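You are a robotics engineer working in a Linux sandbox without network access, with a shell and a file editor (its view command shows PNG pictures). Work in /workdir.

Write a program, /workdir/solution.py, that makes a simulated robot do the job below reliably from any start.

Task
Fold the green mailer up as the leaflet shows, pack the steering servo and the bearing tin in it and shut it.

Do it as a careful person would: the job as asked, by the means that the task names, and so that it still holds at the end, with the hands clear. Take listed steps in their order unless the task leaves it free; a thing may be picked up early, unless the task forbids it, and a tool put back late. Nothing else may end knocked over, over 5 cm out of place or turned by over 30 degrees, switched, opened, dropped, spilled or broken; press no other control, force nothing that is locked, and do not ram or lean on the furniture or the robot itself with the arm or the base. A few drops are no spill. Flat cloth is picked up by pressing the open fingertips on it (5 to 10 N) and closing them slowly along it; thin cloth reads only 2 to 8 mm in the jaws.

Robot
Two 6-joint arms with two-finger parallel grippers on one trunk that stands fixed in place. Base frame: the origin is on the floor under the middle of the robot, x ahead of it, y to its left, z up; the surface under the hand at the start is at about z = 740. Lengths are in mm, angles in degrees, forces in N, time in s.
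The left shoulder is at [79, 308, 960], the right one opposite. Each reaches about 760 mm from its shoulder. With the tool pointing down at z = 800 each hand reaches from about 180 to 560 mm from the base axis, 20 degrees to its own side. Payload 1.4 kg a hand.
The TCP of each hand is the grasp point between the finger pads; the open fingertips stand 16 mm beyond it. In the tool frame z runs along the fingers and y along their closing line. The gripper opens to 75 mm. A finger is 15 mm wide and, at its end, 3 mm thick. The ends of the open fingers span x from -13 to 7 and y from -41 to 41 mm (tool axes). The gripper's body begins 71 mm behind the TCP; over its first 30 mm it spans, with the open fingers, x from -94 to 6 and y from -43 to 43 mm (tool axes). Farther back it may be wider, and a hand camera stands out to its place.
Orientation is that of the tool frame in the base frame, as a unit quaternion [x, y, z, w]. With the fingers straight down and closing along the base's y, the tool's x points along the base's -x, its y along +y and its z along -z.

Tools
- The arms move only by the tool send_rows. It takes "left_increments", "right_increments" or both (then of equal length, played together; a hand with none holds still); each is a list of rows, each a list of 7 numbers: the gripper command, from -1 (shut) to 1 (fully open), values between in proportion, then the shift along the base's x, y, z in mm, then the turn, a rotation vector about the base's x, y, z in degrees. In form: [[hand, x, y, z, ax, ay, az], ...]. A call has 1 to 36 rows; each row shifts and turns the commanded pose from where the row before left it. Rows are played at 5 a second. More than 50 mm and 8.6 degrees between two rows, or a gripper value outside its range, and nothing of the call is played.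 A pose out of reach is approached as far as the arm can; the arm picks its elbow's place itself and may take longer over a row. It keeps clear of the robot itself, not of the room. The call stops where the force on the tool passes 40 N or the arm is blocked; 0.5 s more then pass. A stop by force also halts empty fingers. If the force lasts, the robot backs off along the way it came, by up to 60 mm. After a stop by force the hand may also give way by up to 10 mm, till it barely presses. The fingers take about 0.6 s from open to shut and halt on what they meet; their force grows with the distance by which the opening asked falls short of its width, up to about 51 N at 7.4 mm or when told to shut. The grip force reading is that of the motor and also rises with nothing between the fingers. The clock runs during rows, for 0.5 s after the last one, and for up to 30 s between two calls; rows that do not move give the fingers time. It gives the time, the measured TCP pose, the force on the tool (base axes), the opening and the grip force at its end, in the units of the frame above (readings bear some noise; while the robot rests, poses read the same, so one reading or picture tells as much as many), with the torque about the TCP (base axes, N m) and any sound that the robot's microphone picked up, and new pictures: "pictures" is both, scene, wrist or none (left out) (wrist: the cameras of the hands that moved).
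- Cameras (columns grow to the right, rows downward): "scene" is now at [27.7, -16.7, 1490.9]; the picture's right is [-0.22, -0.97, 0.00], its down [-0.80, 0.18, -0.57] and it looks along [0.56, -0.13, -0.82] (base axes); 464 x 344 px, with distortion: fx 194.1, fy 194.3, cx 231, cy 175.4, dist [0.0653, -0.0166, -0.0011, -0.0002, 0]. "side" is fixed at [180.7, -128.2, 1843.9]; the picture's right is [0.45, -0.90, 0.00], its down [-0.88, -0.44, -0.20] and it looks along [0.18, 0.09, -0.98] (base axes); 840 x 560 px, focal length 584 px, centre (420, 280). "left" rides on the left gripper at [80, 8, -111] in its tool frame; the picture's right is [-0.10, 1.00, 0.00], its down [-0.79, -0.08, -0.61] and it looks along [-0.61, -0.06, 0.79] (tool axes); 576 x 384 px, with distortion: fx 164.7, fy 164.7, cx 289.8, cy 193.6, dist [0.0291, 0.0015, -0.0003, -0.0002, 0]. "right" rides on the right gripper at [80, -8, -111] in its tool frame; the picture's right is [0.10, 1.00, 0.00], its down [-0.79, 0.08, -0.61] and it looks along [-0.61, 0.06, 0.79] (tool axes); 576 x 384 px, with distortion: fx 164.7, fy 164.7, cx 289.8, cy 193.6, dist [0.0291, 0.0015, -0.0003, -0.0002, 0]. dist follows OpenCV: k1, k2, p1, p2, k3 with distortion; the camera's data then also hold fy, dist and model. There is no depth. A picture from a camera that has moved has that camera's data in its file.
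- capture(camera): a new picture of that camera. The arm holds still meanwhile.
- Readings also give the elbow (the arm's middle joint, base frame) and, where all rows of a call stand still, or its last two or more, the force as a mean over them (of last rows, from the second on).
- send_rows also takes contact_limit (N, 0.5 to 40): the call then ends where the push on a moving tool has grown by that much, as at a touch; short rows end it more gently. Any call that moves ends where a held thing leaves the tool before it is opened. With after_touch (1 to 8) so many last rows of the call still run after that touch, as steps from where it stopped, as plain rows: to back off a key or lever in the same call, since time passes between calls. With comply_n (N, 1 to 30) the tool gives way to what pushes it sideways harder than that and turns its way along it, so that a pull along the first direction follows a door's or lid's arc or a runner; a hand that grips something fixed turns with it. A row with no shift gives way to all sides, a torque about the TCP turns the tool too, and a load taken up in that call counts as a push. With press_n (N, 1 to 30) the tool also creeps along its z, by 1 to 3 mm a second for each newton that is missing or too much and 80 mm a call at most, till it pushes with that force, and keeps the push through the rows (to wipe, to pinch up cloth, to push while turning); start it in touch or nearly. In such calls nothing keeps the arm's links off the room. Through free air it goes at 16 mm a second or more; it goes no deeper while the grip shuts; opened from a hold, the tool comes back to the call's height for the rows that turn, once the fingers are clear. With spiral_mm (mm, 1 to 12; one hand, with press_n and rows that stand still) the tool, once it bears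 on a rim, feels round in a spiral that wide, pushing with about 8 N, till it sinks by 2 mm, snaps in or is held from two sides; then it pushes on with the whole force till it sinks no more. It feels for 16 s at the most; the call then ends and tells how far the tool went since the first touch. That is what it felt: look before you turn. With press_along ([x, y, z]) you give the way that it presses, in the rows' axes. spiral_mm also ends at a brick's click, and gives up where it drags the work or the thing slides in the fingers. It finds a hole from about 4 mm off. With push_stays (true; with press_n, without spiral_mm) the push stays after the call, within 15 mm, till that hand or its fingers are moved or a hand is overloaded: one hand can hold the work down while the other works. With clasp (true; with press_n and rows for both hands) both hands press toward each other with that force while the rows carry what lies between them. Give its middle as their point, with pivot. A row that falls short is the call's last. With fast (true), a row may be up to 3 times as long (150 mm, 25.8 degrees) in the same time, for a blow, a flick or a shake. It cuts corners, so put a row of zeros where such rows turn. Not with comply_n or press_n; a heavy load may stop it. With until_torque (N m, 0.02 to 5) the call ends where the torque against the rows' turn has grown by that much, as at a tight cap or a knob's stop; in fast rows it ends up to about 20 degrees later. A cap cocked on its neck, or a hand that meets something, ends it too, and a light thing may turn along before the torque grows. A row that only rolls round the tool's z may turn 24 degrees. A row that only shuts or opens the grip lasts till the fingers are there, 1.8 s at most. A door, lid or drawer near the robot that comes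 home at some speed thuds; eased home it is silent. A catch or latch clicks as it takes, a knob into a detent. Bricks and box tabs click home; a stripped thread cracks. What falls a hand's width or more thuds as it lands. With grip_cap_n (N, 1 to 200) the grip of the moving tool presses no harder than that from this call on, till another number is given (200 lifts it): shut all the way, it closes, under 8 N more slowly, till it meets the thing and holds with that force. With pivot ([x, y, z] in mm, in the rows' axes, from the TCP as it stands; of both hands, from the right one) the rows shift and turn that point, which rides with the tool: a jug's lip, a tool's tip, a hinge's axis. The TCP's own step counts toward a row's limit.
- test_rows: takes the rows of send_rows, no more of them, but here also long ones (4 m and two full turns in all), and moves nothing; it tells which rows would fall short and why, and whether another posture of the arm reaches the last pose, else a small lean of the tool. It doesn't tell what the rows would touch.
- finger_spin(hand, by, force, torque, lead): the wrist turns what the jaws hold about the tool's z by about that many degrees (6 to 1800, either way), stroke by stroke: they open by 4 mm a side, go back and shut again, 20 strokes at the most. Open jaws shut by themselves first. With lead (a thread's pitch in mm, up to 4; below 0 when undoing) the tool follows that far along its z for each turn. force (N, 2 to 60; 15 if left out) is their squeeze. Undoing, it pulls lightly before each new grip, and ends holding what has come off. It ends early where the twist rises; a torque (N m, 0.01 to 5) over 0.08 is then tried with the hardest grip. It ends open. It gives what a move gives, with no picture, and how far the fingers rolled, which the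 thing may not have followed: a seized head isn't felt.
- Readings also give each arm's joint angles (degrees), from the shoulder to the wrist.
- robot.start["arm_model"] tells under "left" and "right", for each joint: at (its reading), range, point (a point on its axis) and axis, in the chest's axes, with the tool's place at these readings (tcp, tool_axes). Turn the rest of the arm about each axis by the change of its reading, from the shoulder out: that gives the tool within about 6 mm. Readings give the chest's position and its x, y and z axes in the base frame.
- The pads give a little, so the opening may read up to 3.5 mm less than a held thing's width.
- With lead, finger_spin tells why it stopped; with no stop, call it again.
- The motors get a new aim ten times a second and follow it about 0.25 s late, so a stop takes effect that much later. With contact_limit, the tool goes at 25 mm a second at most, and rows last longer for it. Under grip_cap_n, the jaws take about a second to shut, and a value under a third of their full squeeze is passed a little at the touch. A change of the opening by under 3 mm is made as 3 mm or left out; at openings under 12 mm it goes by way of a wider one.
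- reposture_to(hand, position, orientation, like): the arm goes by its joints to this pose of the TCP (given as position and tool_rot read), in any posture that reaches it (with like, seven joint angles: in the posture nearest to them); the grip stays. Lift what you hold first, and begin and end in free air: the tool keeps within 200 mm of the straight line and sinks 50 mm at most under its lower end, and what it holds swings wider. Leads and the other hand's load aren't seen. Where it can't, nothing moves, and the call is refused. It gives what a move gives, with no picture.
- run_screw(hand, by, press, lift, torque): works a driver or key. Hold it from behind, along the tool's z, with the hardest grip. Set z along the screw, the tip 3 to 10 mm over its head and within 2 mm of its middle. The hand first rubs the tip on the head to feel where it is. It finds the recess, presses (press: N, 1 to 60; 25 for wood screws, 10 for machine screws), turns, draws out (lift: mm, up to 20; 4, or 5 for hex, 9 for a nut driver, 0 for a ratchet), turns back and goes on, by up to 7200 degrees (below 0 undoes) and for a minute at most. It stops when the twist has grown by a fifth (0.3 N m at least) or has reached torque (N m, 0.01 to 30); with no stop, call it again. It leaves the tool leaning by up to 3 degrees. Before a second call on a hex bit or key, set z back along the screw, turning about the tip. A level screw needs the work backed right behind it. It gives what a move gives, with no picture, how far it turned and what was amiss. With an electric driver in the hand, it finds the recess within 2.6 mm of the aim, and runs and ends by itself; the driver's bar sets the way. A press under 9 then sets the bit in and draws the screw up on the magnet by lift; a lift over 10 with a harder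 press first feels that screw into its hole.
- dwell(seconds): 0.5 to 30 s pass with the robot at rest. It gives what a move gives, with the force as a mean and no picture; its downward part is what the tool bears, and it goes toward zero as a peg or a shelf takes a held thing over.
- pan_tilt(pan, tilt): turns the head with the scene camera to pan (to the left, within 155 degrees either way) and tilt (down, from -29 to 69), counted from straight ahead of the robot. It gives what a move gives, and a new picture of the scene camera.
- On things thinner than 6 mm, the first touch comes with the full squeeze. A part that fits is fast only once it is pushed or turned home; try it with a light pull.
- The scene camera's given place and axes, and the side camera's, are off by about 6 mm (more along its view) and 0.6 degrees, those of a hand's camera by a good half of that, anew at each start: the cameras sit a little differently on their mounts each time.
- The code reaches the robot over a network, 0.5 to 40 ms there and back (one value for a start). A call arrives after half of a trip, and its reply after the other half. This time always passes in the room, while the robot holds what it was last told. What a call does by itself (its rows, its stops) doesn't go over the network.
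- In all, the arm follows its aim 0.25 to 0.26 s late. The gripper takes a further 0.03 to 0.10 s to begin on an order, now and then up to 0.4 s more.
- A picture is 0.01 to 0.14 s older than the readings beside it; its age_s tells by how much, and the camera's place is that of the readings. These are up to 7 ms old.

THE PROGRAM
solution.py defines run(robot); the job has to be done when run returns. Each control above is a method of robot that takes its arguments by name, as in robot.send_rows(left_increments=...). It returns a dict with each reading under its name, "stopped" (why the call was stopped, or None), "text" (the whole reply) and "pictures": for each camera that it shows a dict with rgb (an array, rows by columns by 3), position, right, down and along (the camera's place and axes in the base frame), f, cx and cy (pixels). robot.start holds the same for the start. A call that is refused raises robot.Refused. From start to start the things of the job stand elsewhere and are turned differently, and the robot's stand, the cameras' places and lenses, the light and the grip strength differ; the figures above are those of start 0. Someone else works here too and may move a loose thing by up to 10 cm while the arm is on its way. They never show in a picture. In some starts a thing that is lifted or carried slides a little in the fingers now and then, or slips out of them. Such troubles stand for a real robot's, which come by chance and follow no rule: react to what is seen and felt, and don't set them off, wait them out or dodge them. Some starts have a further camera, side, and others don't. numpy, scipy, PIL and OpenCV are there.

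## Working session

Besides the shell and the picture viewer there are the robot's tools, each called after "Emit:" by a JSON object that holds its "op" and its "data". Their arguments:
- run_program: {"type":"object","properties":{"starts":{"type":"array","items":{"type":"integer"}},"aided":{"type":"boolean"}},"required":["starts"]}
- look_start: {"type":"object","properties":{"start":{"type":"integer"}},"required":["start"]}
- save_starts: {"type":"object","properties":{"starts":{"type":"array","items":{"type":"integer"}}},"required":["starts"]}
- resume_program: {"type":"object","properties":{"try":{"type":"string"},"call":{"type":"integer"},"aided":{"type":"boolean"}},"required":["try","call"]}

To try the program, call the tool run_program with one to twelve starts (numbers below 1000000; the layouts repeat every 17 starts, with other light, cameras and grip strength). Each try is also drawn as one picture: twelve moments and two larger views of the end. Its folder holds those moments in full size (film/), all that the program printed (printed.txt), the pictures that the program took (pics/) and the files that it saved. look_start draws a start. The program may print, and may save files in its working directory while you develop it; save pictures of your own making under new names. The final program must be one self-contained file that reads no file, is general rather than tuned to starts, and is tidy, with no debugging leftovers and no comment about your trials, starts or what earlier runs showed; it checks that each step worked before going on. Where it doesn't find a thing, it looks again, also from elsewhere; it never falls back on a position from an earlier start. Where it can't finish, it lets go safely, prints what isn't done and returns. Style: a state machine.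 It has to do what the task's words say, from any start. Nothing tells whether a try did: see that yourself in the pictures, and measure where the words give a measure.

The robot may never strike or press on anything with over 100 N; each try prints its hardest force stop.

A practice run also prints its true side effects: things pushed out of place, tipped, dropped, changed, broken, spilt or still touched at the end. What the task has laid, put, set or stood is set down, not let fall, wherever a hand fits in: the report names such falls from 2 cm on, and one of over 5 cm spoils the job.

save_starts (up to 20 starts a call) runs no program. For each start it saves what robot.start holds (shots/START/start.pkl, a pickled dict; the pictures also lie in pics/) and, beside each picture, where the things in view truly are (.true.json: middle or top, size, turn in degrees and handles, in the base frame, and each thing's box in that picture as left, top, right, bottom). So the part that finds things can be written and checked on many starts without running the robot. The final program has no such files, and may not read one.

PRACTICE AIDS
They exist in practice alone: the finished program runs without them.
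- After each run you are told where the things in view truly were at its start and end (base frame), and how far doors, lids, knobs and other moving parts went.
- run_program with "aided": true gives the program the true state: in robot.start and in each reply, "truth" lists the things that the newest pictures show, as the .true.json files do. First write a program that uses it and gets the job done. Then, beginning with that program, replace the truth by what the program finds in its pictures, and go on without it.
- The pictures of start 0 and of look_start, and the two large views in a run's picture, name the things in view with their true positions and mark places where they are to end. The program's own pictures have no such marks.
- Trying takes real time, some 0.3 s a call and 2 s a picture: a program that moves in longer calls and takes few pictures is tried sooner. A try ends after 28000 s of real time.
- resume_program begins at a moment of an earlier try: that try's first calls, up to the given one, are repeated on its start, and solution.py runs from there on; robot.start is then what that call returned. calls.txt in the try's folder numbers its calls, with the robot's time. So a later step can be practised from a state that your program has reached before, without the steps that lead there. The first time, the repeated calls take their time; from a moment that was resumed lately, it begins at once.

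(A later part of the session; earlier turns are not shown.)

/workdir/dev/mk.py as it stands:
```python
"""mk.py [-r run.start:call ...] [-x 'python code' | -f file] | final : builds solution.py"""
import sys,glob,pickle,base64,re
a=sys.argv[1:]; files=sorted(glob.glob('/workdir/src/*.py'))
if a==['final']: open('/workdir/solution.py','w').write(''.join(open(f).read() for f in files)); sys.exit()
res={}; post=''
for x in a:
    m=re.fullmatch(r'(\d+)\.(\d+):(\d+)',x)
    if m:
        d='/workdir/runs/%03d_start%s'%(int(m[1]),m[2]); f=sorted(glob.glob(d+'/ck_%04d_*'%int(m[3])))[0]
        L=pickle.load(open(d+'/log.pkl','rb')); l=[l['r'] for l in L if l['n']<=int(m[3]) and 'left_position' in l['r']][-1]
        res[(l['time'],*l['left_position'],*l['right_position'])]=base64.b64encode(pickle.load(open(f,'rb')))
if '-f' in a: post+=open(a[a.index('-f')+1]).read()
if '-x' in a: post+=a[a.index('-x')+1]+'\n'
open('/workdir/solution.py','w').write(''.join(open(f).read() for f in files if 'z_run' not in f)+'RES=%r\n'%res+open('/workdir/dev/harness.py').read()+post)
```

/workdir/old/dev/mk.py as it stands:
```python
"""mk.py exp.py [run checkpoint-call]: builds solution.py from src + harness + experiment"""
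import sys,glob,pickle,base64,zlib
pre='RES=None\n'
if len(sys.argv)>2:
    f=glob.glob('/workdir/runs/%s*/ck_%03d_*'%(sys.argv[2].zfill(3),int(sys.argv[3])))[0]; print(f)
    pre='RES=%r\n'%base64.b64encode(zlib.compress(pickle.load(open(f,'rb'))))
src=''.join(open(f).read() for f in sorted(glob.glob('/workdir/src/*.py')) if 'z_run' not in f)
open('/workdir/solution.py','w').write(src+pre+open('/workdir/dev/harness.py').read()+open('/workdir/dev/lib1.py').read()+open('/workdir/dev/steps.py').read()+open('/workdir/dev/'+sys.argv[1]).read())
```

```bash
cd /workdir && python3 dev/mk.py -x "TRACE=('fork_tuck','pinch_tuck','lower_lid','press_lid')
STOP=lambda job: job.tries['recover',]>=5 or (job.tries['shut',]>=1 and job.state[0] not in('inspect','recover','press_lid'))" && cat dev/harness.py && cat dev/sum.py
```

```text
# ---- dev harness
import pickle,base64,zlib,traceback,sys,io,types
np.set_printoptions(precision=1,suppress=True,linewidth=170)
LOG=[]
def say(*a): LOG.append(' '.join(map(str,a)))
def fmt(v): return '('+','.join('%.0f'%x for x in v)+')'
class Tap:
    def __init__(s,robot):
        s.r=robot; s.start=robot.start; s.Refused=robot.Refused; s.n=0; s.log=[]; s.truth={}; s.gauge=None; s.obs=[]; s.eat(robot.start,'start',{})
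    def eat(s,r,name,k):
        for x in r.get('truth') or []: s.truth[x['name']]=dict(x,n=s.n)
        st=[f for f in traceback.extract_stack() if f.name not in('f','eat','go','move','play','take','<listcomp>','run','dev_step','step','<module>') and 'solution' in f.filename]
        s.log.append(dict(n=s.n,name=name,at='>'.join(f.name for f in st[-3:]),r={a:b for a,b in r.items() if a not in('pictures','text','arm_model')},rows=len(k.get('left_increments') or k.get('right_increments') or [])))
    def __getattr__(s,name):
        if name.startswith('__'): raise AttributeError(name)
        def f(**k):
            r=getattr(s.r,name)(**k); s.n+=1; s.eat(r,name,k)
            if r.get('heard'): say('    %d heard'%s.n,r['heard'])
            if r.get('stopped'): say('    %d'%s.n,s.log[-1]['at'],r['stopped'][8:80])
            return r
        return f
    def true_mailer(s):
        m=s.truth['green mailer']; o=Mailer([*m['centre'][:2],740],m['yaw'])
        for n,t in s.truth.items():
            if 'now' in t:
                w=n[13:].replace('wall top','top').replace(' wall','').replace('lid wing','wing').replace(' flap','').split()
                o.angles['_'.join(w[1:])+w[0][0].upper() if w[0] in('left','right') else w[0]]=t['now']
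        return o
class _U(pickle.Unpickler):
    def find_class(s,mod,name): return globals()[name] if mod=='sol' else super().find_class(mod,name)
def ab(c): return c.replace('front_ear','fe').replace('back_ear','be').replace('outer','o').replace('inner','i').replace('wing','w').replace('top','t')
def compare(job,tag=''):
    tap=job.rig.robot; m=job.mailer; last=tap.__dict__.setdefault('last',{})
    if 'green mailer' not in tap.truth: return say('   ',tag,fmt(m.origin),'%.0f'%m.yaw,' '.join('%s=%.0f'%(ab(c),a) for c,a in m.angles.items() if abs(a)>3))
    t=tap.true_mailer()
    if tap.gauge is None: tap.gauge=(m.origin-t.origin,wrap(m.yaw-t.yaw),t.origin); say('    gauge',tap.gauge[0],'%.1f'%tap.gauge[1])
    e=m.origin-tap.gauge[0]-tap.gauge[2]-turn(EZ,tap.gauge[1])@(t.origin-tap.gauge[2]); out=''
    for c in CREASES:
        if abs(t.angles[c]-last.get(c,0))>2.5 or abs(m.angles[c]-t.angles[c])>(15 if 'ear' in c else 5): out+=' %s=%.0f(%+.0f)'%(ab(c),t.angles[c],m.angles[c]-t.angles[c]); last[c]=t.angles[c]
    tl=tap.truth['green mailer']['tilt']
    say('   ',tag,fmt(m.origin[:2]),'%.0f'%m.yaw,'e'+fmt(e[:2]),'%.1f'%(wrap(m.yaw-t.yaw)-tap.gauge[1]),('TILT%.0f'%tl if tl>1 else '')+out)
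def rep(job,tag,*hands):
    tap=job.rig.robot; m=job.mailer; out=''; last=tap.__dict__.setdefault('last',{})
    for h in hands:
        tap.capture(camera=h.hand); tip,tool=h.now()
        out+=' %s%s e%s r%s F%s w%.0f'%(h.mark,fmt(m.to_own(tip)),fmt((tip-h.aimed()[0])@m.axes),fmt(to_rotvec(tool@h.aimed()[1].T)@m.axes),fmt(h.force@m.axes),h.width)
    t=tap.true_mailer()
    for c in CREASES:
        if abs(t.angles[c]-last.get(c,0))>1.5: out+=' %s=%.0f'%(ab(c),t.angles[c]); last[c]=t.angles[c]
    say('     ',tap.n,tag,out,fmt(t.origin[:2]),'%.0f'%t.yaw,'t%.0f'%tap.truth['green mailer']['tilt'])
STOP=lambda job: False
TRACE=()
def install():
    mod=types.ModuleType('sol'); sys.modules['sol']=mod
    for c in (Job,Rig,Hand,Mailer,Way,Thing,Table): c.__module__='sol'; setattr(mod,c.__name__,c)
    obs,spot,conf,go=Bench.observe,Thing.spot,Bench.confirm,Bench.go
    survey,look=Rig.survey,Rig.look
    def noted(f,cam):
        def g(rig,*a):
            v=f(rig,*a); v.n=rig.robot.n; rig.robot.obs.append(('view',v.n,cam or a[0].hand,v.position,v.axes)); return v
        return g
    Rig.survey,Rig.look=noted(survey,'scene'),noted(look,None)
    global recognise
    rec=recognise
    def recognise(guess,views,*a):
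        TAP.obs.append(('observe',TAP.n,len(views),[(g.origin,g.yaw,dict(g.angles)) for g in guess],dict(TAP.truth),TAP.gauge,a)); return rec(guess,views,*a)
    def observe(job,*hands):
        try: return obs(job,*hands)
        finally: compare(job)
    def confirm(job,hand):
        m=job.mailer; job.rig.robot.obs.append(('confirm',job.rig.robot.n+1,(m.origin,m.yaw,dict(m.angles)))); conf(job,hand)
    def spot_(th,view,around,span,*a):
        ok=spot(th,view,around,span,*a); t=TAP.truth.get(th.name)
        TAP.obs.append(('spot',view.n,th.name,around,span,t,TAP.gauge))
        if span!=130 or not ok: say('    spot',view.n,th.name[:5],span,'%.2f'%th.match,fmt(th.place[:2]) if ok else None,('e'+fmt((th.place-t['centre']-(TAP.gauge or [0])[0])[:2])+' %.0f'%((th.yaw-t['yaw']+90)%180-90)*(not th.round)) if ok and t else '')
        return ok
    def go_(job,hand,*w,**o):
        go(job,hand,*w,**o); f=sys._getframe(1)
        if f.f_code.co_name in TRACE: rep(job,'%s:%d'%(f.f_code.co_name,f.f_lineno-f.f_code.co_firstlineno),hand)
    Bench.observe,Bench.confirm,Thing.spot,Bench.go=observe,confirm,spot_,go_
    command,read=Hand.command,Hand.read
    def command_(h,q,*a):
        out=command(h,q,*a); c=h.unchain(out[-1][0][None],out[-1][1][None])[0][0]
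        TAP.obs.append(('cmd',TAP.n+1,h.hand,h.aim.copy(),c,h.heading.copy(),h.push.copy(),sys._getframe(3).f_code.co_name,len(q))); return out
    Hand.command=command_
def dev_step(job):
    tap=job.rig.robot; name=job.state[0]; job.rig.robot=None
    pickle.dump(zlib.compress(pickle.dumps((tap.n,tap.truth,tap.gauge,job))),open('ck_%04d_%s.pkl'%(tap.n,name),'wb')) if job.table else None; job.rig.robot=tap
    if name!='inspect': say(tap.n,name,*[getattr(a,'hand',None) or getattr(a,'name',None) or '' for a in job.state[1:]])
    job.state=job.step(*job.state)
    if name=='learn' and job.table: say('    table',job.table.near,job.table.far); compare(job)
def run(robot):
    global TAP,print
    TAP=tap=Tap(robot); install(); real=print; print=lambda *a:say('  !!',tap.n,*a)
    try:
        if RES:
            tap.n,tap.truth,tap.gauge,job=_U(io.BytesIO(zlib.decompress(base64.b64decode(RES[min(RES,key=lambda k:norm(vec(*k)-vec(robot.start['time'],*robot.start['left_position'],*robot.start['right_position'])))])))).load(); job.rig.robot=tap; tap.log[0]['n']=tap.n; globals().get('patch',id)(job)
            tap.last=dict(tap.true_mailer().angles) if tap.truth else {}
        else: job=Job(tap)
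        if 'experiment' in globals(): experiment(job)
        else:
            while job.state[0] not in('done','give_up') and not STOP(job): dev_step(job)
            if job.state[0] not in('done','give_up'): job.state,keep=('finished',)+job.state,job.state; job.state=keep; job.rig.robot=None; pickle.dump(zlib.compress(pickle.dumps((tap.n,tap.truth,tap.gauge,job))),open('ck_%04d_end.pkl'%tap.n,'wb'))
            else: job.finish()
            say(tap.n,'END',job.state[:2] if job.state[0]=='give_up' else job.state[0])
    except Exception: say(traceback.format_exc())
    finally:
        pickle.dump(tap.log,open('log.pkl','wb')); pickle.dump(tap.obs,open('obs.pkl','wb')); open('log.txt','w').write('\n'.join(LOG)+'\n'); real(LOG[-1][-300:])
"""sum.py run: short logs"""
import sys,glob,re
for d in sorted(glob.glob('/workdir/runs/%03d_*'%int(sys.argv[1])),key=lambda d:int(d.split('start')[1])):
    out=[]; 
    for l in open(d+'/log.txt').read().split('\n'):
        m=re.match(r'(\d+) (\w+) ?(\w*)',l)
        if m: out.append('%s:%s%s'%(m[1],m[2].replace('crack_','c').replace('fold_','f').replace('make_',''),m[3][:1].upper() if m[2]!='END' else l[l.index('END')+3:]))
        elif '!!' in l: 'is folded' in l or out.append('\n   !!'+l[5:].replace('the force on the tool passed its limit at','')[:85]+'\n  ')
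        elif 'Traceback' in l or 'Error' in l: out.append('\n'+l)
        elif 'table' in l: out.append('T'+l[10:].replace('.0','').replace(' ','-'))
        elif 'spot' in l:
            w=l.split()
            if float(w[4])<.55: out.append('[%s %s %s]'%(w[2][0],w[3],w[4]))
        elif 'heard' in l:
            if 'click, click' not in l: out.append('['+l.strip()+']')
        else:
            bad=[x for x in re.findall(r'(\w+=-?\d+\(([+-]\d+)\))',l) if abs(int(x[1]))>(14 if x[0][1]=='e' else 7) and x[0][:2] not in('tL','tR','iL','iR')]; e=re.search(r' e\((-?\d+),(-?\d+)\)',l); t=re.search(r'TILT(\d+)',l)
            if bad or (e and max(abs(int(e[1])),abs(int(e[2])))>4) or (t and int(t[1])>4): out.append('['+' '.join([x[0] for x in bad]+[e[0].strip()]*bool(e)+([t[0]] if t else []))+']')
    t=' '.join(out).split('\n'); o=[]; seen={}
    for x in t:
        k=re.sub(r'-?[\d.]+','',x); seen[k]=seen.get(k,0)+1
        if seen[k]<3: o.append(x)
    print(d.split('_')[1],'\n'.join(o))
```

Emit:
{"op": "run_program", "data": {"starts": [35,39,41,45,48,36,42,47], "aided": true}}

```text
start 35: the program ran to its end; ended at 1166 s after 548 calls; force stops 0; side effects: none; picture: runs/074_start35/film.png
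truly, at the start (base frame, mm): green mailer middle [347.0, -81.0, 741.0], turned -75.0 degrees; steering servo middle [400.0, 230.0, 750.0], turned -81.0 degrees; green mailer inside top [351.0, -80.0, 743.0], turned -75.0 degrees; bearing tin middle [402.0, -412.0, 748.0], turned -112.0 degrees; green mailer left wall top middle [309.0, 68.0, 741.0], turned to 0.0 degrees (shut 90.0, open 0.0); green mailer left inner wall middle [301.0, 99.0, 741.0], turned to 0.0 degrees (shut 90.0, open 0.0); green mailer left outer wall middle [317.0, 36.0, 741.0], turned to -0.0 degrees (shut 90.0, open 0.0); green mailer left back ear middle [399.0, 47.0, 741.0], turned to 0.0 degrees (shut 90.0, open 0.0); green mailer left front ear middle [240.0, 6.0, 741.0], turned to -0.0 degrees (shut 90.0, open 0.0); green mailer right front ear middle [296.0, -209.0, 741.0], turned to -0.0 degrees (shut 90.0, open 0.0); green mailer right wall top middle [386.0, -229.0, 741.0], turned to 0.0 degrees (shut 90.0, open 0.0); green mailer right outer wall middle [377.0, -197.0, 741.0], turned to -0.0 degrees (shut 90.0, open 0.0); green mailer right inner wall middle [394.0, -260.0, 741.0], turned to 0.0 degrees (shut 90.0, open 0.0); green mailer left lid wing middle [482.0, 59.0, 741.0], turned to 0.0 degrees (shut 90.0, open 0.0); green mailer back wall middle [428.0, -60.0, 741.0], turned to -0.0 degrees (shut 90.0, open 0.0); green mailer front wall middle [267.0, -102.0, 741.0], turned to 0.0 degrees (shut 90.0, open 0.0)
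truly, at the end (base frame, mm): green mailer middle [397.0, 3.0, 741.0], turned -93.0 degrees; steering servo middle [406.0, 32.0, 753.0], turned 6.0 degrees; green mailer inside top [401.0, 3.0, 743.0], turned -93.0 degrees; bearing tin middle [401.0, -24.0, 751.0], turned -117.0 degrees; green mailer right wall top middle [392.0, -84.0, 801.0], turned to 81.5 degrees (shut 90.0, open 0.0); green mailer left wall top middle [402.0, 91.0, 801.0], turned to 84.3 degrees (shut 90.0, open 0.0); green mailer left front ear middle [372.0, 93.0, 770.0], turned to 89.5 degrees (shut 90.0, open 0.0); green mailer right front ear middle [362.0, -82.0, 770.0], turned to 89.5 degrees (shut 90.0, open 0.0); green mailer right outer wall middle [392.0, -87.0, 771.0], turned to 89.6 degrees (shut 90.0, open 0.0); green mailer left outer wall middle [403.0, 94.0, 771.0], turned to 89.6 degrees (shut 90.0, open 0.0); green mailer right inner wall middle [392.0, -80.0, 773.0], turned to 97.7 degrees (shut 90.0, open 0.0); green mailer left inner wall middle [402.0, 87.0, 772.0], turned to 95.0 degrees (shut 90.0, open 0.0); green mailer right lid wing middle [394.0, -74.0, 777.0], turned to 94.4 degrees (shut 90.0, open 0.0); green mailer left lid wing middle [403.0, 81.0, 777.0], turned to 94.7 degrees (shut 90.0, open 0.0); green mailer right back ear middle [422.0, -86.0, 769.0], turned to 89.5 degrees (shut 90.0, open 0.0); green mailer left back ear middle [432.0, 89.0, 769.0], turned to 89.5 degrees (shut 90.0, open 0.0)
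truly, parts that move: green mailer left wall top turns from 90 (shut) to 0 (open) degrees: 0 at the start, -2.5 to 99.3 on the way, 84.3 at the end; green mailer left inner wall turns from 90 (shut) to 0 (open) degrees: 0 at the start, -0.7 to 110.7 on the way, 95 at the end; green mailer left outer wall turns from 90 (shut) to 0 (open) degrees: -0 at the start, -0.1 to 90.4 on the way, 89.6 at the end; green mailer left back ear turns from 90 (shut) to 0 (open) degrees: 0 at the start, -1.2 to 139.9 on the way, 89.5 at the end; green mailer left front ear turns from 90 (shut) to 0 (open) degrees: -0 at the start, -14.6 to 144.1 on the way, 89.5 at the end; green mailer right front ear turns from 90 (shut) to 0 (open) degrees: -0 at the start, -14.6 to 142.4 on the way, 89.5 at the end; green mailer right wall top turns from 90 (shut) to 0 (open) degrees: 0 at the start, 0 to 89.3 on the way, 81.5 at the end; green mailer right outer wall turns from 90 (shut) to 0 (open) degrees: -0 at the start, -0 to 90.4 on the way, 89.6 at the end
548 END done

start 39: the program ran to its end; ended at 1121 s after 526 calls; force stops 0; side effects: none; picture: runs/074_start39/film.png
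truly, at the start (base frame, mm): green mailer middle [265.0, 93.0, 741.0], turned -96.0 degrees; steering servo middle [334.0, 384.0, 750.0], turned -64.0 degrees; green mailer inside top [269.0, 93.0, 743.0], turned -96.0 degrees; bearing tin middle [353.0, -258.0, 748.0], turned -113.0 degrees; green mailer right outer wall middle [252.0, -26.0, 741.0], turned to -0.0 degrees (shut 90.0, open 0.0); green mailer right wall top middle [249.0, -59.0, 741.0], turned to 0.0 degrees (shut 90.0, open 0.0); green mailer right back ear middle [335.0, -26.0, 741.0], turned to 0.0 degrees (shut 90.0, open 0.0); green mailer right inner wall middle [245.0, -91.0, 741.0], turned to 0.0 degrees (shut 90.0, open 0.0); green mailer right front ear middle [171.0, -9.0, 741.0], turned to -0.0 degrees (shut 90.0, open 0.0); green mailer back wall middle [348.0, 85.0, 741.0], turned to -0.0 degrees (shut 90.0, open 0.0); green mailer right lid wing middle [419.0, -24.0, 741.0], turned to 0.0 degrees (shut 90.0, open 0.0); green mailer front wall middle [182.0, 102.0, 741.0], turned to 0.0 degrees (shut 90.0, open 0.0); green mailer left wall top middle [281.0, 246.0, 741.0], turned to 0.0 degrees (shut 90.0, open 0.0); green mailer left inner wall middle [284.0, 278.0, 741.0], turned to 0.0 degrees (shut 90.0, open 0.0); green mailer left outer wall middle [277.0, 213.0, 741.0], turned to -0.0 degrees (shut 90.0, open 0.0); green mailer lid middle [429.0, 76.0, 741.0], turned to -0.0 degrees (shut 90.0, open 0.0)
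truly, at the end (base frame, mm): green mailer middle [405.0, 1.0, 741.0], turned -99.0 degrees; steering servo middle [415.0, 27.0, 753.0], turned -6.0 degrees; bearing tin middle [406.0, -26.0, 751.0], turned -169.0 degrees; green mailer right wall top middle [392.0, -85.0, 801.0], turned to 82.3 degrees (shut 90.0, open 0.0); orange phase lead middle [603.0, -409.0, 750.0]; green mailer right front ear middle [362.0, -81.0, 770.0], turned to 89.5 degrees (shut 90.0, open 0.0); blue phase lead middle [604.0, 467.0, 750.0]; green mailer right outer wall middle [392.0, -89.0, 771.0], turned to 89.6 degrees (shut 90.0, open 0.0); green mailer left front ear middle [389.0, 93.0, 770.0], turned to 89.5 degrees (shut 90.0, open 0.0); green mailer left wall top middle [419.0, 88.0, 801.0], turned to 85.0 degrees (shut 90.0, open 0.0); green mailer right inner wall middle [393.0, -82.0, 772.0], turned to 96.9 degrees (shut 90.0, open 0.0); green mailer right back ear middle [421.0, -90.0, 769.0], turned to 89.5 degrees (shut 90.0, open 0.0); yellow phase lead middle [603.0, 557.0, 750.0]; green mailer left outer wall middle [419.0, 91.0, 771.0], turned to 89.5 degrees (shut 90.0, open 0.0); second lead board middle [628.0, -409.0, 743.0], turned -90.0 degrees; green mailer left inner wall middle [418.0, 84.0, 772.0], turned to 94.2 degrees (shut 90.0, open 0.0)
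truly, parts that move: green mailer right outer wall turns from 90 (shut) to 0 (open) degrees: -0 at the start, -0.7 to 90.4 on the way, 89.6 at the end; green mailer right wall top turns from 90 (shut) to 0 (open) degrees: 0 at the start, -2.5 to 91.1 on the way, 82.3 at the end; green mailer right back ear turns from 90 (shut) to 0 (open) degrees: 0 at the start, -11.1 to 138.9 on the way, 89.5 at the end; green mailer right inner wall turns from 90 (shut) to 0 (open) degrees: 0 at the start, -0.5 to 111.4 on the way, 96.9 at the end; green mailer right front ear turns from 90 (shut) to 0 (open) degrees: -0 at the start, -18 to 139.9 on the way, 89.5 at the end; green mailer back wall turns from 90 (shut) to 0 (open) degrees: -0 at the start, -0 to 91.3 on the way, 91.2 at the end; green mailer right lid wing turns from 90 (shut) to 0 (open) degrees: 0 at the start, 0 to 155.4 on the way, 92.8 at the end; green mailer front wall turns from 90 (shut) to 0 (open) degrees: 0 at the start, 0 to 142.8 on the way, 89.2 at the end
526 END done

start 41: the program ran to its end; ended at 1050 s after 483 calls; force stops 0; side effects: none; picture: runs/074_start41/film.png
truly, at the start (base frame, mm): green mailer middle [460.0, 139.0, 741.0], turned -36.0 degrees; steering servo middle [475.0, 419.0, 750.0], turned -112.0 degrees; green mailer inside top [463.0, 143.0, 743.0], turned -36.0 degrees; bearing tin middle [490.0, -228.0, 748.0], turned -78.0 degrees; green mailer left inner wall middle [310.0, 248.0, 741.0], turned to 0.0 degrees (shut 90.0, open 0.0); green mailer left wall top middle [336.0, 229.0, 741.0], turned to 0.0 degrees (shut 90.0, open 0.0); green mailer left back ear middle [418.0, 271.0, 741.0], turned to 0.0 degrees (shut 90.0, open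 0.0); green mailer left lid wing middle [475.0, 333.0, 741.0], turned to 0.0 degrees (shut 90.0, open 0.0); green mailer left outer wall middle [362.0, 210.0, 741.0], turned to -0.0 degrees (shut 90.0, open 0.0)
truly, at the end (base frame, mm): green mailer middle [402.0, 4.0, 741.0], turned -100.0 degrees; steering servo middle [413.0, 30.0, 753.0], turned 170.0 degrees; green mailer inside top [406.0, 4.0, 743.0], turned -100.0 degrees; bearing tin middle [399.0, -25.0, 751.0], turned -91.0 degrees; green mailer left front ear middle [388.0, 96.0, 770.0], turned to 89.5 degrees (shut 90.0, open 0.0); green mailer left wall top middle [418.0, 91.0, 801.0], turned to 84.5 degrees (shut 90.0, open 0.0); green mailer right wall top middle [387.0, -82.0, 801.0], turned to 81.4 degrees (shut 90.0, open 0.0); green mailer right front ear middle [357.0, -76.0, 770.0], turned to 89.5 degrees (shut 90.0, open 0.0); green mailer left outer wall middle [418.0, 94.0, 771.0], turned to 89.5 degrees (shut 90.0, open 0.0); green mailer right outer wall middle [386.0, -85.0, 771.0], turned to 89.6 degrees (shut 90.0, open 0.0); green mailer left inner wall middle [417.0, 87.0, 772.0], turned to 94.8 degrees (shut 90.0, open 0.0); green mailer right inner wall middle [388.0, -78.0, 773.0], turned to 97.8 degrees (shut 90.0, open 0.0); green mailer left lid wing middle [417.0, 81.0, 777.0], turned to 94.6 degrees (shut 90.0, open 0.0); green mailer right lid wing middle [389.0, -73.0, 777.0], turned to 93.3 degrees (shut 90.0, open 0.0); green mailer right back ear middle [416.0, -87.0, 769.0], turned to 89.5 degrees (shut 90.0, open 0.0)
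truly, parts that move: green mailer left inner wall turns from 90 (shut) to 0 (open) degrees: 0 at the start, -0.6 to 111.2 on the way, 94.8 at the end; green mailer left wall top turns from 90 (shut) to 0 (open) degrees: 0 at the start, -2.1 to 98.4 on the way, 84.5 at the end; green mailer left back ear turns from 90 (shut) to 0 (open) degrees: 0 at the start, -0.8 to 141.8 on the way, 89.5 at the end; green mailer left lid wing turns from 90 (shut) to 0 (open) degrees: 0 at the start, 0 to 158.1 on the way, 94.6 at the end; green mailer left outer wall turns from 90 (shut) to 0 (open) degrees: -0 at the start, -4.3 to 90.4 on the way, 89.5 at the end; green mailer left front ear turns from 90 (shut) to 0 (open) degrees: -0 at the start, -14.1 to 147 on the way, 89.5 at the end; green mailer back wall turns from 90 (shut) to 0 (open) degrees: -0 at the start, -0.2 to 91.3 on the way, 91.2 at the end; green mailer lid turns from 90 (shut) to 0 (open) degrees: -0 at the start, -2.7 to 91.3 on the way, 91.3 at the end
483 END done

start 45: the program ran to its end; ended at 1121 s after 532 calls; force stops 0; side effects: none; picture: runs/074_start45/film.png
truly, at the start (base frame, mm): green mailer middle [440.0, 125.0, 741.0], turned -70.0 degrees; steering servo middle [480.0, 342.0, 750.0], turned -82.0 degrees; green mailer inside top [443.0, 126.0, 743.0], turned -70.0 degrees; bearing tin middle [436.0, -275.0, 748.0], turned -84.0 degrees; green mailer left inner wall middle [377.0, 300.0, 741.0], turned to 0.0 degrees (shut 90.0, open 0.0); green mailer left wall top middle [388.0, 269.0, 741.0], turned to 0.0 degrees (shut 90.0, open 0.0); green mailer left outer wall middle [399.0, 238.0, 741.0], turned to -0.0 degrees (shut 90.0, open 0.0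); green mailer left front ear middle [325.0, 202.0, 741.0], turned to -0.0 degrees (shut 90.0, open 0.0); green mailer left back ear middle [479.0, 257.0, 741.0], turned to 0.0 degrees (shut 90.0, open 0.0)
truly, at the end (base frame, mm): green mailer middle [391.0, 9.0, 741.0], turned -98.0 degrees; steering servo middle [405.0, 39.0, 753.0], turned -6.0 degrees; green mailer inside top [395.0, 8.0, 743.0], turned -98.0 degrees; bearing tin middle [389.0, -21.0, 751.0], turned -93.0 degrees; green mailer left front ear middle [374.0, 100.0, 770.0], turned to 89.5 degrees (shut 90.0, open 0.0); green mailer left wall top middle [404.0, 95.0, 801.0], turned to 82.8 degrees (shut 90.0, open 0.0); green mailer right wall top middle [379.0, -78.0, 801.0], turned to 80.4 degrees (shut 90.0, open 0.0); green mailer left outer wall middle [404.0, 99.0, 771.0], turned to 89.6 degrees (shut 90.0, open 0.0); green mailer left inner wall middle [403.0, 92.0, 772.0], turned to 96.5 degrees (shut 90.0, open 0.0); green mailer left lid wing middle [403.0, 86.0, 777.0], turned to 93.9 degrees (shut 90.0, open 0.0); green mailer right front ear middle [348.0, -74.0, 770.0], turned to 89.5 degrees (shut 90.0, open 0.0); green mailer right outer wall middle [378.0, -81.0, 771.0], turned to 89.6 degrees (shut 90.0, open 0.0); green mailer right inner wall middle [379.0, -74.0, 773.0], turned to 98.8 degrees (shut 90.0, open 0.0); green mailer right lid wing middle [381.0, -69.0, 777.0], turned to 92.1 degrees (shut 90.0, open 0.0); green mailer left back ear middle [433.0, 91.0, 769.0], turned to 89.5 degrees (shut 90.0, open 0.0); green mailer right back ear middle [408.0, -82.0, 769.0], turned to 89.5 degrees (shut 90.0, open 0.0)
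truly, parts that move: green mailer left inner wall turns from 90 (shut) to 0 (open) degrees: 0 at the start, -0.5 to 106.9 on the way, 96.5 at the end; green mailer left wall top turns from 90 (shut) to 0 (open) degrees: 0 at the start, -4.6 to 98.7 on the way, 82.8 at the end; green mailer left outer wall turns from 90 (shut) to 0 (open) degrees: -0 at the start, -0 to 90.4 on the way, 89.6 at the end; green mailer left front ear turns from 90 (shut) to 0 (open) degrees: -0 at the start, -18.2 to 149.4 on the way, 89.5 at the end; green mailer left back ear turns from 90 (shut) to 0 (open) degrees: 0 at the start, -0.9 to 138.9 on the way, 89.5 at the end; green mailer left lid wing turns from 90 (shut) to 0 (open) degrees: 0 at the start, 0 to 157.1 on the way, 93.9 at the end; green mailer front wall turns from 90 (shut) to 0 (open) degrees: 0 at the start, 0 to 142.9 on the way, 89.3 at the end; green mailer back wall turns from 90 (shut) to 0 (open) degrees: -0 at the start, -0 to 91.3 on the way, 91.2 at the end
532 END done

start 48: the program ran to its end; ended at 124 s after 76 calls; force stops 0; side effects: none; picture: runs/074_start48/film.png
truly, at the start (base frame, mm): green mailer middle [299.0, -5.0, 741.0], turned -118.0 degrees; steering servo middle [337.0, 377.0, 750.0], turned -106.0 degrees; green mailer inside top [302.0, -7.0, 743.0], turned -118.0 degrees; bearing tin middle [358.0, -277.0, 748.0], turned -97.0 degrees; green mailer left inner wall middle [385.0, 159.0, 741.0], turned to 0.0 degrees (shut 90.0, open 0.0); green mailer left wall top middle [370.0, 130.0, 741.0], turned to 0.0 degrees (shut 90.0, open 0.0); green mailer left outer wall middle [355.0, 101.0, 741.0], turned to -0.0 degrees (shut 90.0, open 0.0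); green mailer left front ear middle [278.0, 131.0, 741.0], turned to -0.0 degrees (shut 90.0, open 0.0); green mailer left back ear middle [423.0, 55.0, 741.0], turned to 0.0 degrees (shut 90.0, open 0.0); green mailer right outer wall middle [243.0, -112.0, 741.0], turned to -0.0 degrees (shut 90.0, open 0.0); green mailer right wall top middle [227.0, -141.0, 741.0], turned to 0.0 degrees (shut 90.0, open 0.0); green mailer right front ear middle [174.0, -66.0, 741.0], turned to -0.0 degrees (shut 90.0, open 0.0); green mailer right back ear middle [320.0, -142.0, 741.0], turned to 0.0 degrees (shut 90.0, open 0.0); green mailer right inner wall middle [213.0, -170.0, 741.0], turned to 0.0 degrees (shut 90.0, open 0.0); green mailer front wall middle [225.0, 33.0, 741.0], turned to 0.0 degrees (shut 90.0, open 0.0); green mailer back wall middle [373.0, -44.0, 741.0], turned to -0.0 degrees (shut 90.0, open 0.0)
truly, at the end (base frame, mm): green mailer middle [299.0, -5.0, 741.0], turned -118.0 degrees; steering servo middle [337.0, 377.0, 750.0], turned -106.0 degrees; green mailer inside top [302.0, -7.0, 743.0], turned -118.0 degrees; bearing tin middle [358.0, -277.0, 748.0], turned -97.0 degrees; green mailer right inner wall middle [213.0, -170.0, 741.0], turned to 0.0 degrees (shut 90.0, open 0.0); green mailer right wall top middle [227.0, -141.0, 741.0], turned to 0.0 degrees (shut 90.0, open 0.0); green mailer left front ear middle [278.0, 131.0, 741.0], turned to -0.0 degrees (shut 90.0, open 0.0); green mailer right back ear middle [320.0, -142.0, 741.0], turned to 0.0 degrees (shut 90.0, open 0.0); green mailer left inner wall middle [385.0, 159.0, 741.0], turned to 0.0 degrees (shut 90.0, open 0.0); green mailer right lid wing middle [399.0, -172.0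, 741.0], turned to 0.0 degrees (shut 90.0, open 0.0); green mailer left wall top middle [370.0, 130.0, 741.0], turned to 0.0 degrees (shut 90.0, open 0.0); green mailer right outer wall middle [243.0, -112.0, 741.0], turned to -0.0 degrees (shut 90.0, open 0.0); orange phase lead middle [603.0, -409.0, 750.0]; green mailer left outer wall middle [355.0, 101.0, 741.0], turned to -0.0 degrees (shut 90.0, open 0.0); blue phase lead middle [604.0, 467.0, 750.0]; yellow phase lead middle [603.0, 557.0, 750.0]
truly, parts that move: green mailer left inner wall turns from 90 (shut) to 0 (open) degrees: 0 at the start, 0 to 0 on the way, 0 at the end; green mailer left wall top turns from 90 (shut) to 0 (open) degrees: 0 at the start, 0 to 0 on the way, 0 at the end; green mailer left outer wall turns from 90 (shut) to 0 (open) degrees: -0 at the start, -0 to -0 on the way, -0 at the end; green mailer left front ear turns from 90 (shut) to 0 (open) degrees: -0 at the start, -0 to -0 on the way, -0 at the end; green mailer left back ear turns from 90 (shut) to 0 (open) degrees: 0 at the start, 0 to 0 on the way, 0 at the end; green mailer right outer wall turns from 90 (shut) to 0 (open) degrees: -0 at the start, -0 to -0 on the way, -0 at the end; green mailer right wall top turns from 90 (shut) to 0 (open) degrees: 0 at the start, 0 to 0 on the way, 0 at the end; green mailer right front ear turns from 90 (shut) to 0 (open) degrees: -0 at the start, -0 to -0 on the way, -0 at the end
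76 END ('give_up', 'clear')

start 36: the program ran to its end; ended at 1185 s after 558 calls; force stops 0; side effects: none; picture: runs/074_start36/film.png
truly, at the start (base frame, mm): green mailer middle [443.0, 142.0, 741.0], turned -102.0 degrees; steering servo middle [431.0, 402.0, 750.0], turned -120.0 degrees; green mailer inside top [447.0, 141.0, 743.0], turned -102.0 degrees; bearing tin middle [463.0, -229.0, 748.0], turned -66.0 degrees; green mailer left front ear middle [385.0, 268.0, 741.0], turned to -0.0 degrees (shut 90.0, open 0.0); green mailer front wall middle [361.0, 159.0, 741.0], turned to 0.0 degrees (shut 90.0, open 0.0); green mailer left outer wall middle [467.0, 260.0, 741.0], turned to -0.0 degrees (shut 90.0, open 0.0); green mailer left wall top middle [474.0, 292.0, 741.0], turned to 0.0 degrees (shut 90.0, open 0.0); green mailer right front ear middle [340.0, 50.0, 741.0], turned to -0.0 degrees (shut 90.0, open 0.0); green mailer left inner wall middle [481.0, 324.0, 741.0], turned to 0.0 degrees (shut 90.0, open 0.0); green mailer left back ear middle [546.0, 234.0, 741.0], turned to 0.0 degrees (shut 90.0, open 0.0); green mailer right outer wall middle [418.0, 24.0, 741.0], turned to -0.0 degrees (shut 90.0, open 0.0); green mailer back wall middle [525.0, 125.0, 741.0], turned to -0.0 degrees (shut 90.0, open 0.0); green mailer right wall top middle [411.0, -8.0, 741.0], turned to 0.0 degrees (shut 90.0, open 0.0); green mailer right back ear middle [500.0, 16.0, 741.0], turned to 0.0 degrees (shut 90.0, open 0.0); green mailer right inner wall middle [405.0, -40.0, 741.0], turned to 0.0 degrees (shut 90.0, open 0.0)
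truly, at the end (base frame, mm): green mailer middle [386.0, 3.0, 741.0], turned -96.0 degrees; steering servo middle [397.0, 30.0, 753.0], turned 176.0 degrees; green mailer inside top [390.0, 2.0, 743.0], turned -96.0 degrees; bearing tin middle [384.0, -27.0, 751.0], turned -78.0 degrees; green mailer right wall top middle [377.0, -85.0, 801.0], turned to 77.6 degrees (shut 90.0, open 0.0); green mailer left wall top middle [395.0, 90.0, 801.0], turned to 85.3 degrees (shut 90.0, open 0.0); green mailer left front ear middle [365.0, 93.0, 770.0], turned to 89.5 degrees (shut 90.0, open 0.0); green mailer right front ear middle [347.0, -81.0, 770.0], turned to 89.5 degrees (shut 90.0, open 0.0); green mailer right outer wall middle [377.0, -88.0, 771.0], turned to 89.7 degrees (shut 90.0, open 0.0); green mailer left outer wall middle [396.0, 93.0, 771.0], turned to 89.5 degrees (shut 90.0, open 0.0); green mailer right inner wall middle [378.0, -81.0, 773.0], turned to 101.5 degrees (shut 90.0, open 0.0); green mailer left inner wall middle [395.0, 86.0, 772.0], turned to 93.9 degrees (shut 90.0, open 0.0); green mailer right lid wing middle [379.0, -75.0, 777.0], turned to 94.4 degrees (shut 90.0, open 0.0); green mailer left lid wing middle [395.0, 80.0, 777.0], turned to 94.5 degrees (shut 90.0, open 0.0); green mailer right back ear middle [407.0, -88.0, 769.0], turned to 89.5 degrees (shut 90.0, open 0.0); green mailer left back ear middle [425.0, 87.0, 769.0], turned to 89.5 degrees (shut 90.0, open 0.0)
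truly, parts that move: green mailer left front ear turns from 90 (shut) to 0 (open) degrees: -0 at the start, -18.3 to 148.6 on the way, 89.5 at the end; green mailer front wall turns from 90 (shut) to 0 (open) degrees: 0 at the start, 0 to 142.9 on the way, 89.3 at the end; green mailer left outer wall turns from 90 (shut) to 0 (open) degrees: -0 at the start, -0 to 90.4 on the way, 89.5 at the end; green mailer left wall top turns from 90 (shut) to 0 (open) degrees: 0 at the start, 0 to 99.4 on the way, 85.3 at the end; green mailer right front ear turns from 90 (shut) to 0 (open) degrees: -0 at the start, -18.3 to 143.4 on the way, 89.5 at the end; green mailer left inner wall turns from 90 (shut) to 0 (open) degrees: 0 at the start, 0 to 107.8 on the way, 93.9 at the end; green mailer left back ear turns from 90 (shut) to 0 (open) degrees: 0 at the start, -1 to 140.5 on the way, 89.5 at the end; green mailer right outer wall turns from 90 (shut) to 0 (open) degrees: -0 at the start, -0.3 to 90.4 on the way, 89.7 at the end
558 END done

start 42: the program ran to its end; ended at 1142 s after 548 calls; force stops 0; side effects: none; picture: runs/074_start42/film.png
truly, at the start (base frame, mm): green mailer middle [407.0, -181.0, 741.0], turned -108.0 degrees; steering servo middle [484.0, 186.0, 750.0], turned -83.0 degrees; green mailer inside top [410.0, -183.0, 743.0], turned -108.0 degrees; bearing tin middle [458.0, -413.0, 748.0], turned -96.0 degrees; green mailer right front ear middle [295.0, -263.0, 741.0], turned to -0.0 degrees (shut 90.0, open 0.0); green mailer right outer wall middle [370.0, -296.0, 741.0], turned to -0.0 degrees (shut 90.0, open 0.0); green mailer right wall top middle [360.0, -328.0, 741.0], turned to 0.0 degrees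 (shut 90.0, open 0.0); green mailer right inner wall middle [351.0, -358.0, 741.0], turned to 0.0 degrees (shut 90.0, open 0.0); green mailer front wall middle [327.0, -156.0, 741.0], turned to 0.0 degrees (shut 90.0, open 0.0); green mailer right back ear middle [451.0, -312.0, 741.0], turned to 0.0 degrees (shut 90.0, open 0.0); green mailer back wall middle [486.0, -206.0, 741.0], turned to -0.0 degrees (shut 90.0, open 0.0); green mailer right lid wing middle [534.0, -328.0, 741.0], turned to 0.0 degrees (shut 90.0, open 0.0); green mailer left front ear middle [362.0, -51.0, 741.0], turned to -0.0 degrees (shut 90.0, open 0.0); green mailer left outer wall middle [443.0, -66.0, 741.0], turned to -0.0 degrees (shut 90.0, open 0.0); green mailer lid middle [564.0, -231.0, 741.0], turned to -0.0 degrees (shut 90.0, open 0.0); green mailer left back ear middle [518.0, -100.0, 741.0], turned to 0.0 degrees (shut 90.0, open 0.0)
truly, at the end (base frame, mm): green mailer middle [396.0, -3.0, 741.0], turned -98.0 degrees; steering servo middle [406.0, 29.0, 753.0], turned -5.0 degrees; green mailer inside top [400.0, -3.0, 743.0], turned -98.0 degrees; green mailer right wall top middle [384.0, -90.0, 801.0], turned to 80.3 degrees (shut 90.0, open 0.0); green mailer right front ear middle [354.0, -85.0, 770.0], turned to 89.5 degrees (shut 90.0, open 0.0); green mailer left front ear middle [378.0, 88.0, 770.0], turned to 89.5 degrees (shut 90.0, open 0.0); green mailer right outer wall middle [384.0, -93.0, 771.0], turned to 89.6 degrees (shut 90.0, open 0.0); green mailer left wall top middle [408.0, 84.0, 801.0], turned to 85.6 degrees (shut 90.0, open 0.0); green mailer right inner wall middle [385.0, -86.0, 773.0], turned to 98.9 degrees (shut 90.0, open 0.0);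 green mailer right lid wing middle [387.0, -80.0, 777.0], turned to 94.2 degrees (shut 90.0, open 0.0); green mailer left outer wall middle [409.0, 87.0, 771.0], turned to 89.5 degrees (shut 90.0, open 0.0); green mailer right back ear middle [414.0, -94.0, 769.0], turned to 89.5 degrees (shut 90.0, open 0.0); green mailer left inner wall middle [408.0, 80.0, 772.0], turned to 93.7 degrees (shut 90.0, open 0.0); green mailer left lid wing middle [408.0, 74.0, 777.0], turned to 94.4 degrees (shut 90.0, open 0.0)
truly, parts that move: green mailer right front ear turns from 90 (shut) to 0 (open) degrees: -0 at the start, -12 to 143.7 on the way, 89.5 at the end; green mailer right outer wall turns from 90 (shut) to 0 (open) degrees: -0 at the start, -0 to 90.4 on the way, 89.6 at the end; green mailer right wall top turns from 90 (shut) to 0 (open) degrees: 0 at the start, -5.9 to 82.3 on the way, 80.3 at the end; green mailer right inner wall turns from 90 (shut) to 0 (open) degrees: 0 at the start, -0.5 to 111.4 on the way, 98.9 at the end; green mailer front wall turns from 90 (shut) to 0 (open) degrees: 0 at the start, 0 to 140.6 on the way, 89.2 at the end; green mailer right back ear turns from 90 (shut) to 0 (open) degrees: 0 at the start, -11.3 to 137.4 on the way, 89.5 at the end; green mailer back wall turns from 90 (shut) to 0 (open) degrees: -0 at the start, -0 to 91.3 on the way, 91.2 at the end; green mailer right lid wing turns from 90 (shut) to 0 (open) degrees: 0 at the start, 0 to 159 on the way, 94.2 at the end
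548 END done

start 47: the program ran to its end; ended at 1161 s after 556 calls; force stops 0; side effects: none; picture: runs/074_start47/film.png
truly, at the start (base frame, mm): green mailer middle [279.0, 63.0, 741.0], turned -78.0 degrees; steering servo middle [380.0, 336.0, 750.0], turned -76.0 degrees; green mailer inside top [283.0, 64.0, 743.0], turned -78.0 degrees; bearing tin middle [379.0, -312.0, 748.0], turned -120.0 degrees; green mailer right inner wall middle [317.0, -118.0, 741.0], turned to 0.0 degrees (shut 90.0, open 0.0); green mailer right wall top middle [310.0, -87.0, 741.0], turned to 0.0 degrees (shut 90.0, open 0.0); green mailer right outer wall middle [304.0, -55.0, 741.0], turned to -0.0 degrees (shut 90.0, open 0.0); green mailer right back ear middle [382.0, -29.0, 741.0], turned to 0.0 degrees (shut 90.0, open 0.0); green mailer right front ear middle [221.0, -62.0, 741.0], turned to -0.0 degrees (shut 90.0, open 0.0); green mailer right lid wing middle [462.0, -2.0, 741.0], turned to 0.0 degrees (shut 90.0, open 0.0); green mailer back wall middle [361.0, 81.0, 741.0], turned to -0.0 degrees (shut 90.0, open 0.0); green mailer front wall middle [197.0, 46.0, 741.0], turned to 0.0 degrees (shut 90.0, open 0.0); green mailer lid middle [441.0, 97.0, 741.0], turned to -0.0 degrees (shut 90.0, open 0.0); green mailer left outer wall middle [254.0, 181.0, 741.0], turned to -0.0 degrees (shut 90.0, open 0.0); green mailer left back ear middle [336.0, 189.0, 741.0], turned to 0.0 degrees (shut 90.0, open 0.0); green mailer left front ear middle [176.0, 155.0, 741.0], turned to -0.0 degrees (shut 90.0, open 0.0)
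truly, at the end (base frame, mm): green mailer middle [400.0, 7.0, 741.0], turned -98.0 degrees; steering servo middle [410.0, 38.0, 753.0], turned -4.0 degrees; green mailer inside top [404.0, 6.0, 743.0], turned -98.0 degrees; bearing tin middle [398.0, -22.0, 751.0], turned -132.0 degrees; green mailer left front ear middle [382.0, 98.0, 770.0], turned to 89.5 degrees (shut 90.0, open 0.0); green mailer right wall top middle [388.0, -80.0, 801.0], turned to 82.8 degrees (shut 90.0, open 0.0); green mailer left wall top middle [413.0, 93.0, 801.0], turned to 85.7 degrees (shut 90.0, open 0.0); orange phase lead middle [603.0, -409.0, 750.0]; blue phase lead middle [604.0, 467.0, 750.0]; green mailer right front ear middle [358.0, -76.0, 770.0], turned to 89.5 degrees (shut 90.0, open 0.0); green mailer right outer wall middle [387.0, -83.0, 771.0], turned to 89.6 degrees (shut 90.0, open 0.0); green mailer left outer wall middle [413.0, 97.0, 771.0], turned to 89.5 degrees (shut 90.0, open 0.0); green mailer right inner wall middle [388.0, -76.0, 772.0], turned to 96.4 degrees (shut 90.0, open 0.0); green mailer left inner wall middle [412.0, 90.0, 772.0], turned to 93.5 degrees (shut 90.0, open 0.0); green mailer right lid wing middle [390.0, -71.0, 777.0], turned to 93.0 degrees (shut 90.0, open 0.0); green mailer left lid wing middle [412.0, 83.0, 777.0], turned to 95.1 degrees (shut 90.0, open 0.0)
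truly, parts that move: green mailer right inner wall turns from 90 (shut) to 0 (open) degrees: 0 at the start, -0.1 to 111.1 on the way, 96.4 at the end; green mailer right wall top turns from 90 (shut) to 0 (open) degrees: 0 at the start, 0 to 92.8 on the way, 82.8 at the end; green mailer right outer wall turns from 90 (shut) to 0 (open) degrees: -0 at the start, -0 to 90.4 on the way, 89.6 at the end; green mailer right back ear turns from 90 (shut) to 0 (open) degrees: 0 at the start, -11.7 to 140.3 on the way, 89.5 at the end; green mailer right front ear turns from 90 (shut) to 0 (open) degrees: -0 at the start, -18.2 to 142.2 on the way, 89.5 at the end; green mailer right lid wing turns from 90 (shut) to 0 (open) degrees: 0 at the start, 0 to 156.8 on the way, 93 at the end; green mailer back wall turns from 90 (shut) to 0 (open) degrees: -0 at the start, -0 to 91.3 on the way, 91.2 at the end; green mailer front wall turns from 90 (shut) to 0 (open) degrees: 0 at the start, 0 to 142.9 on the way, 89.2 at the end
556 END done
```

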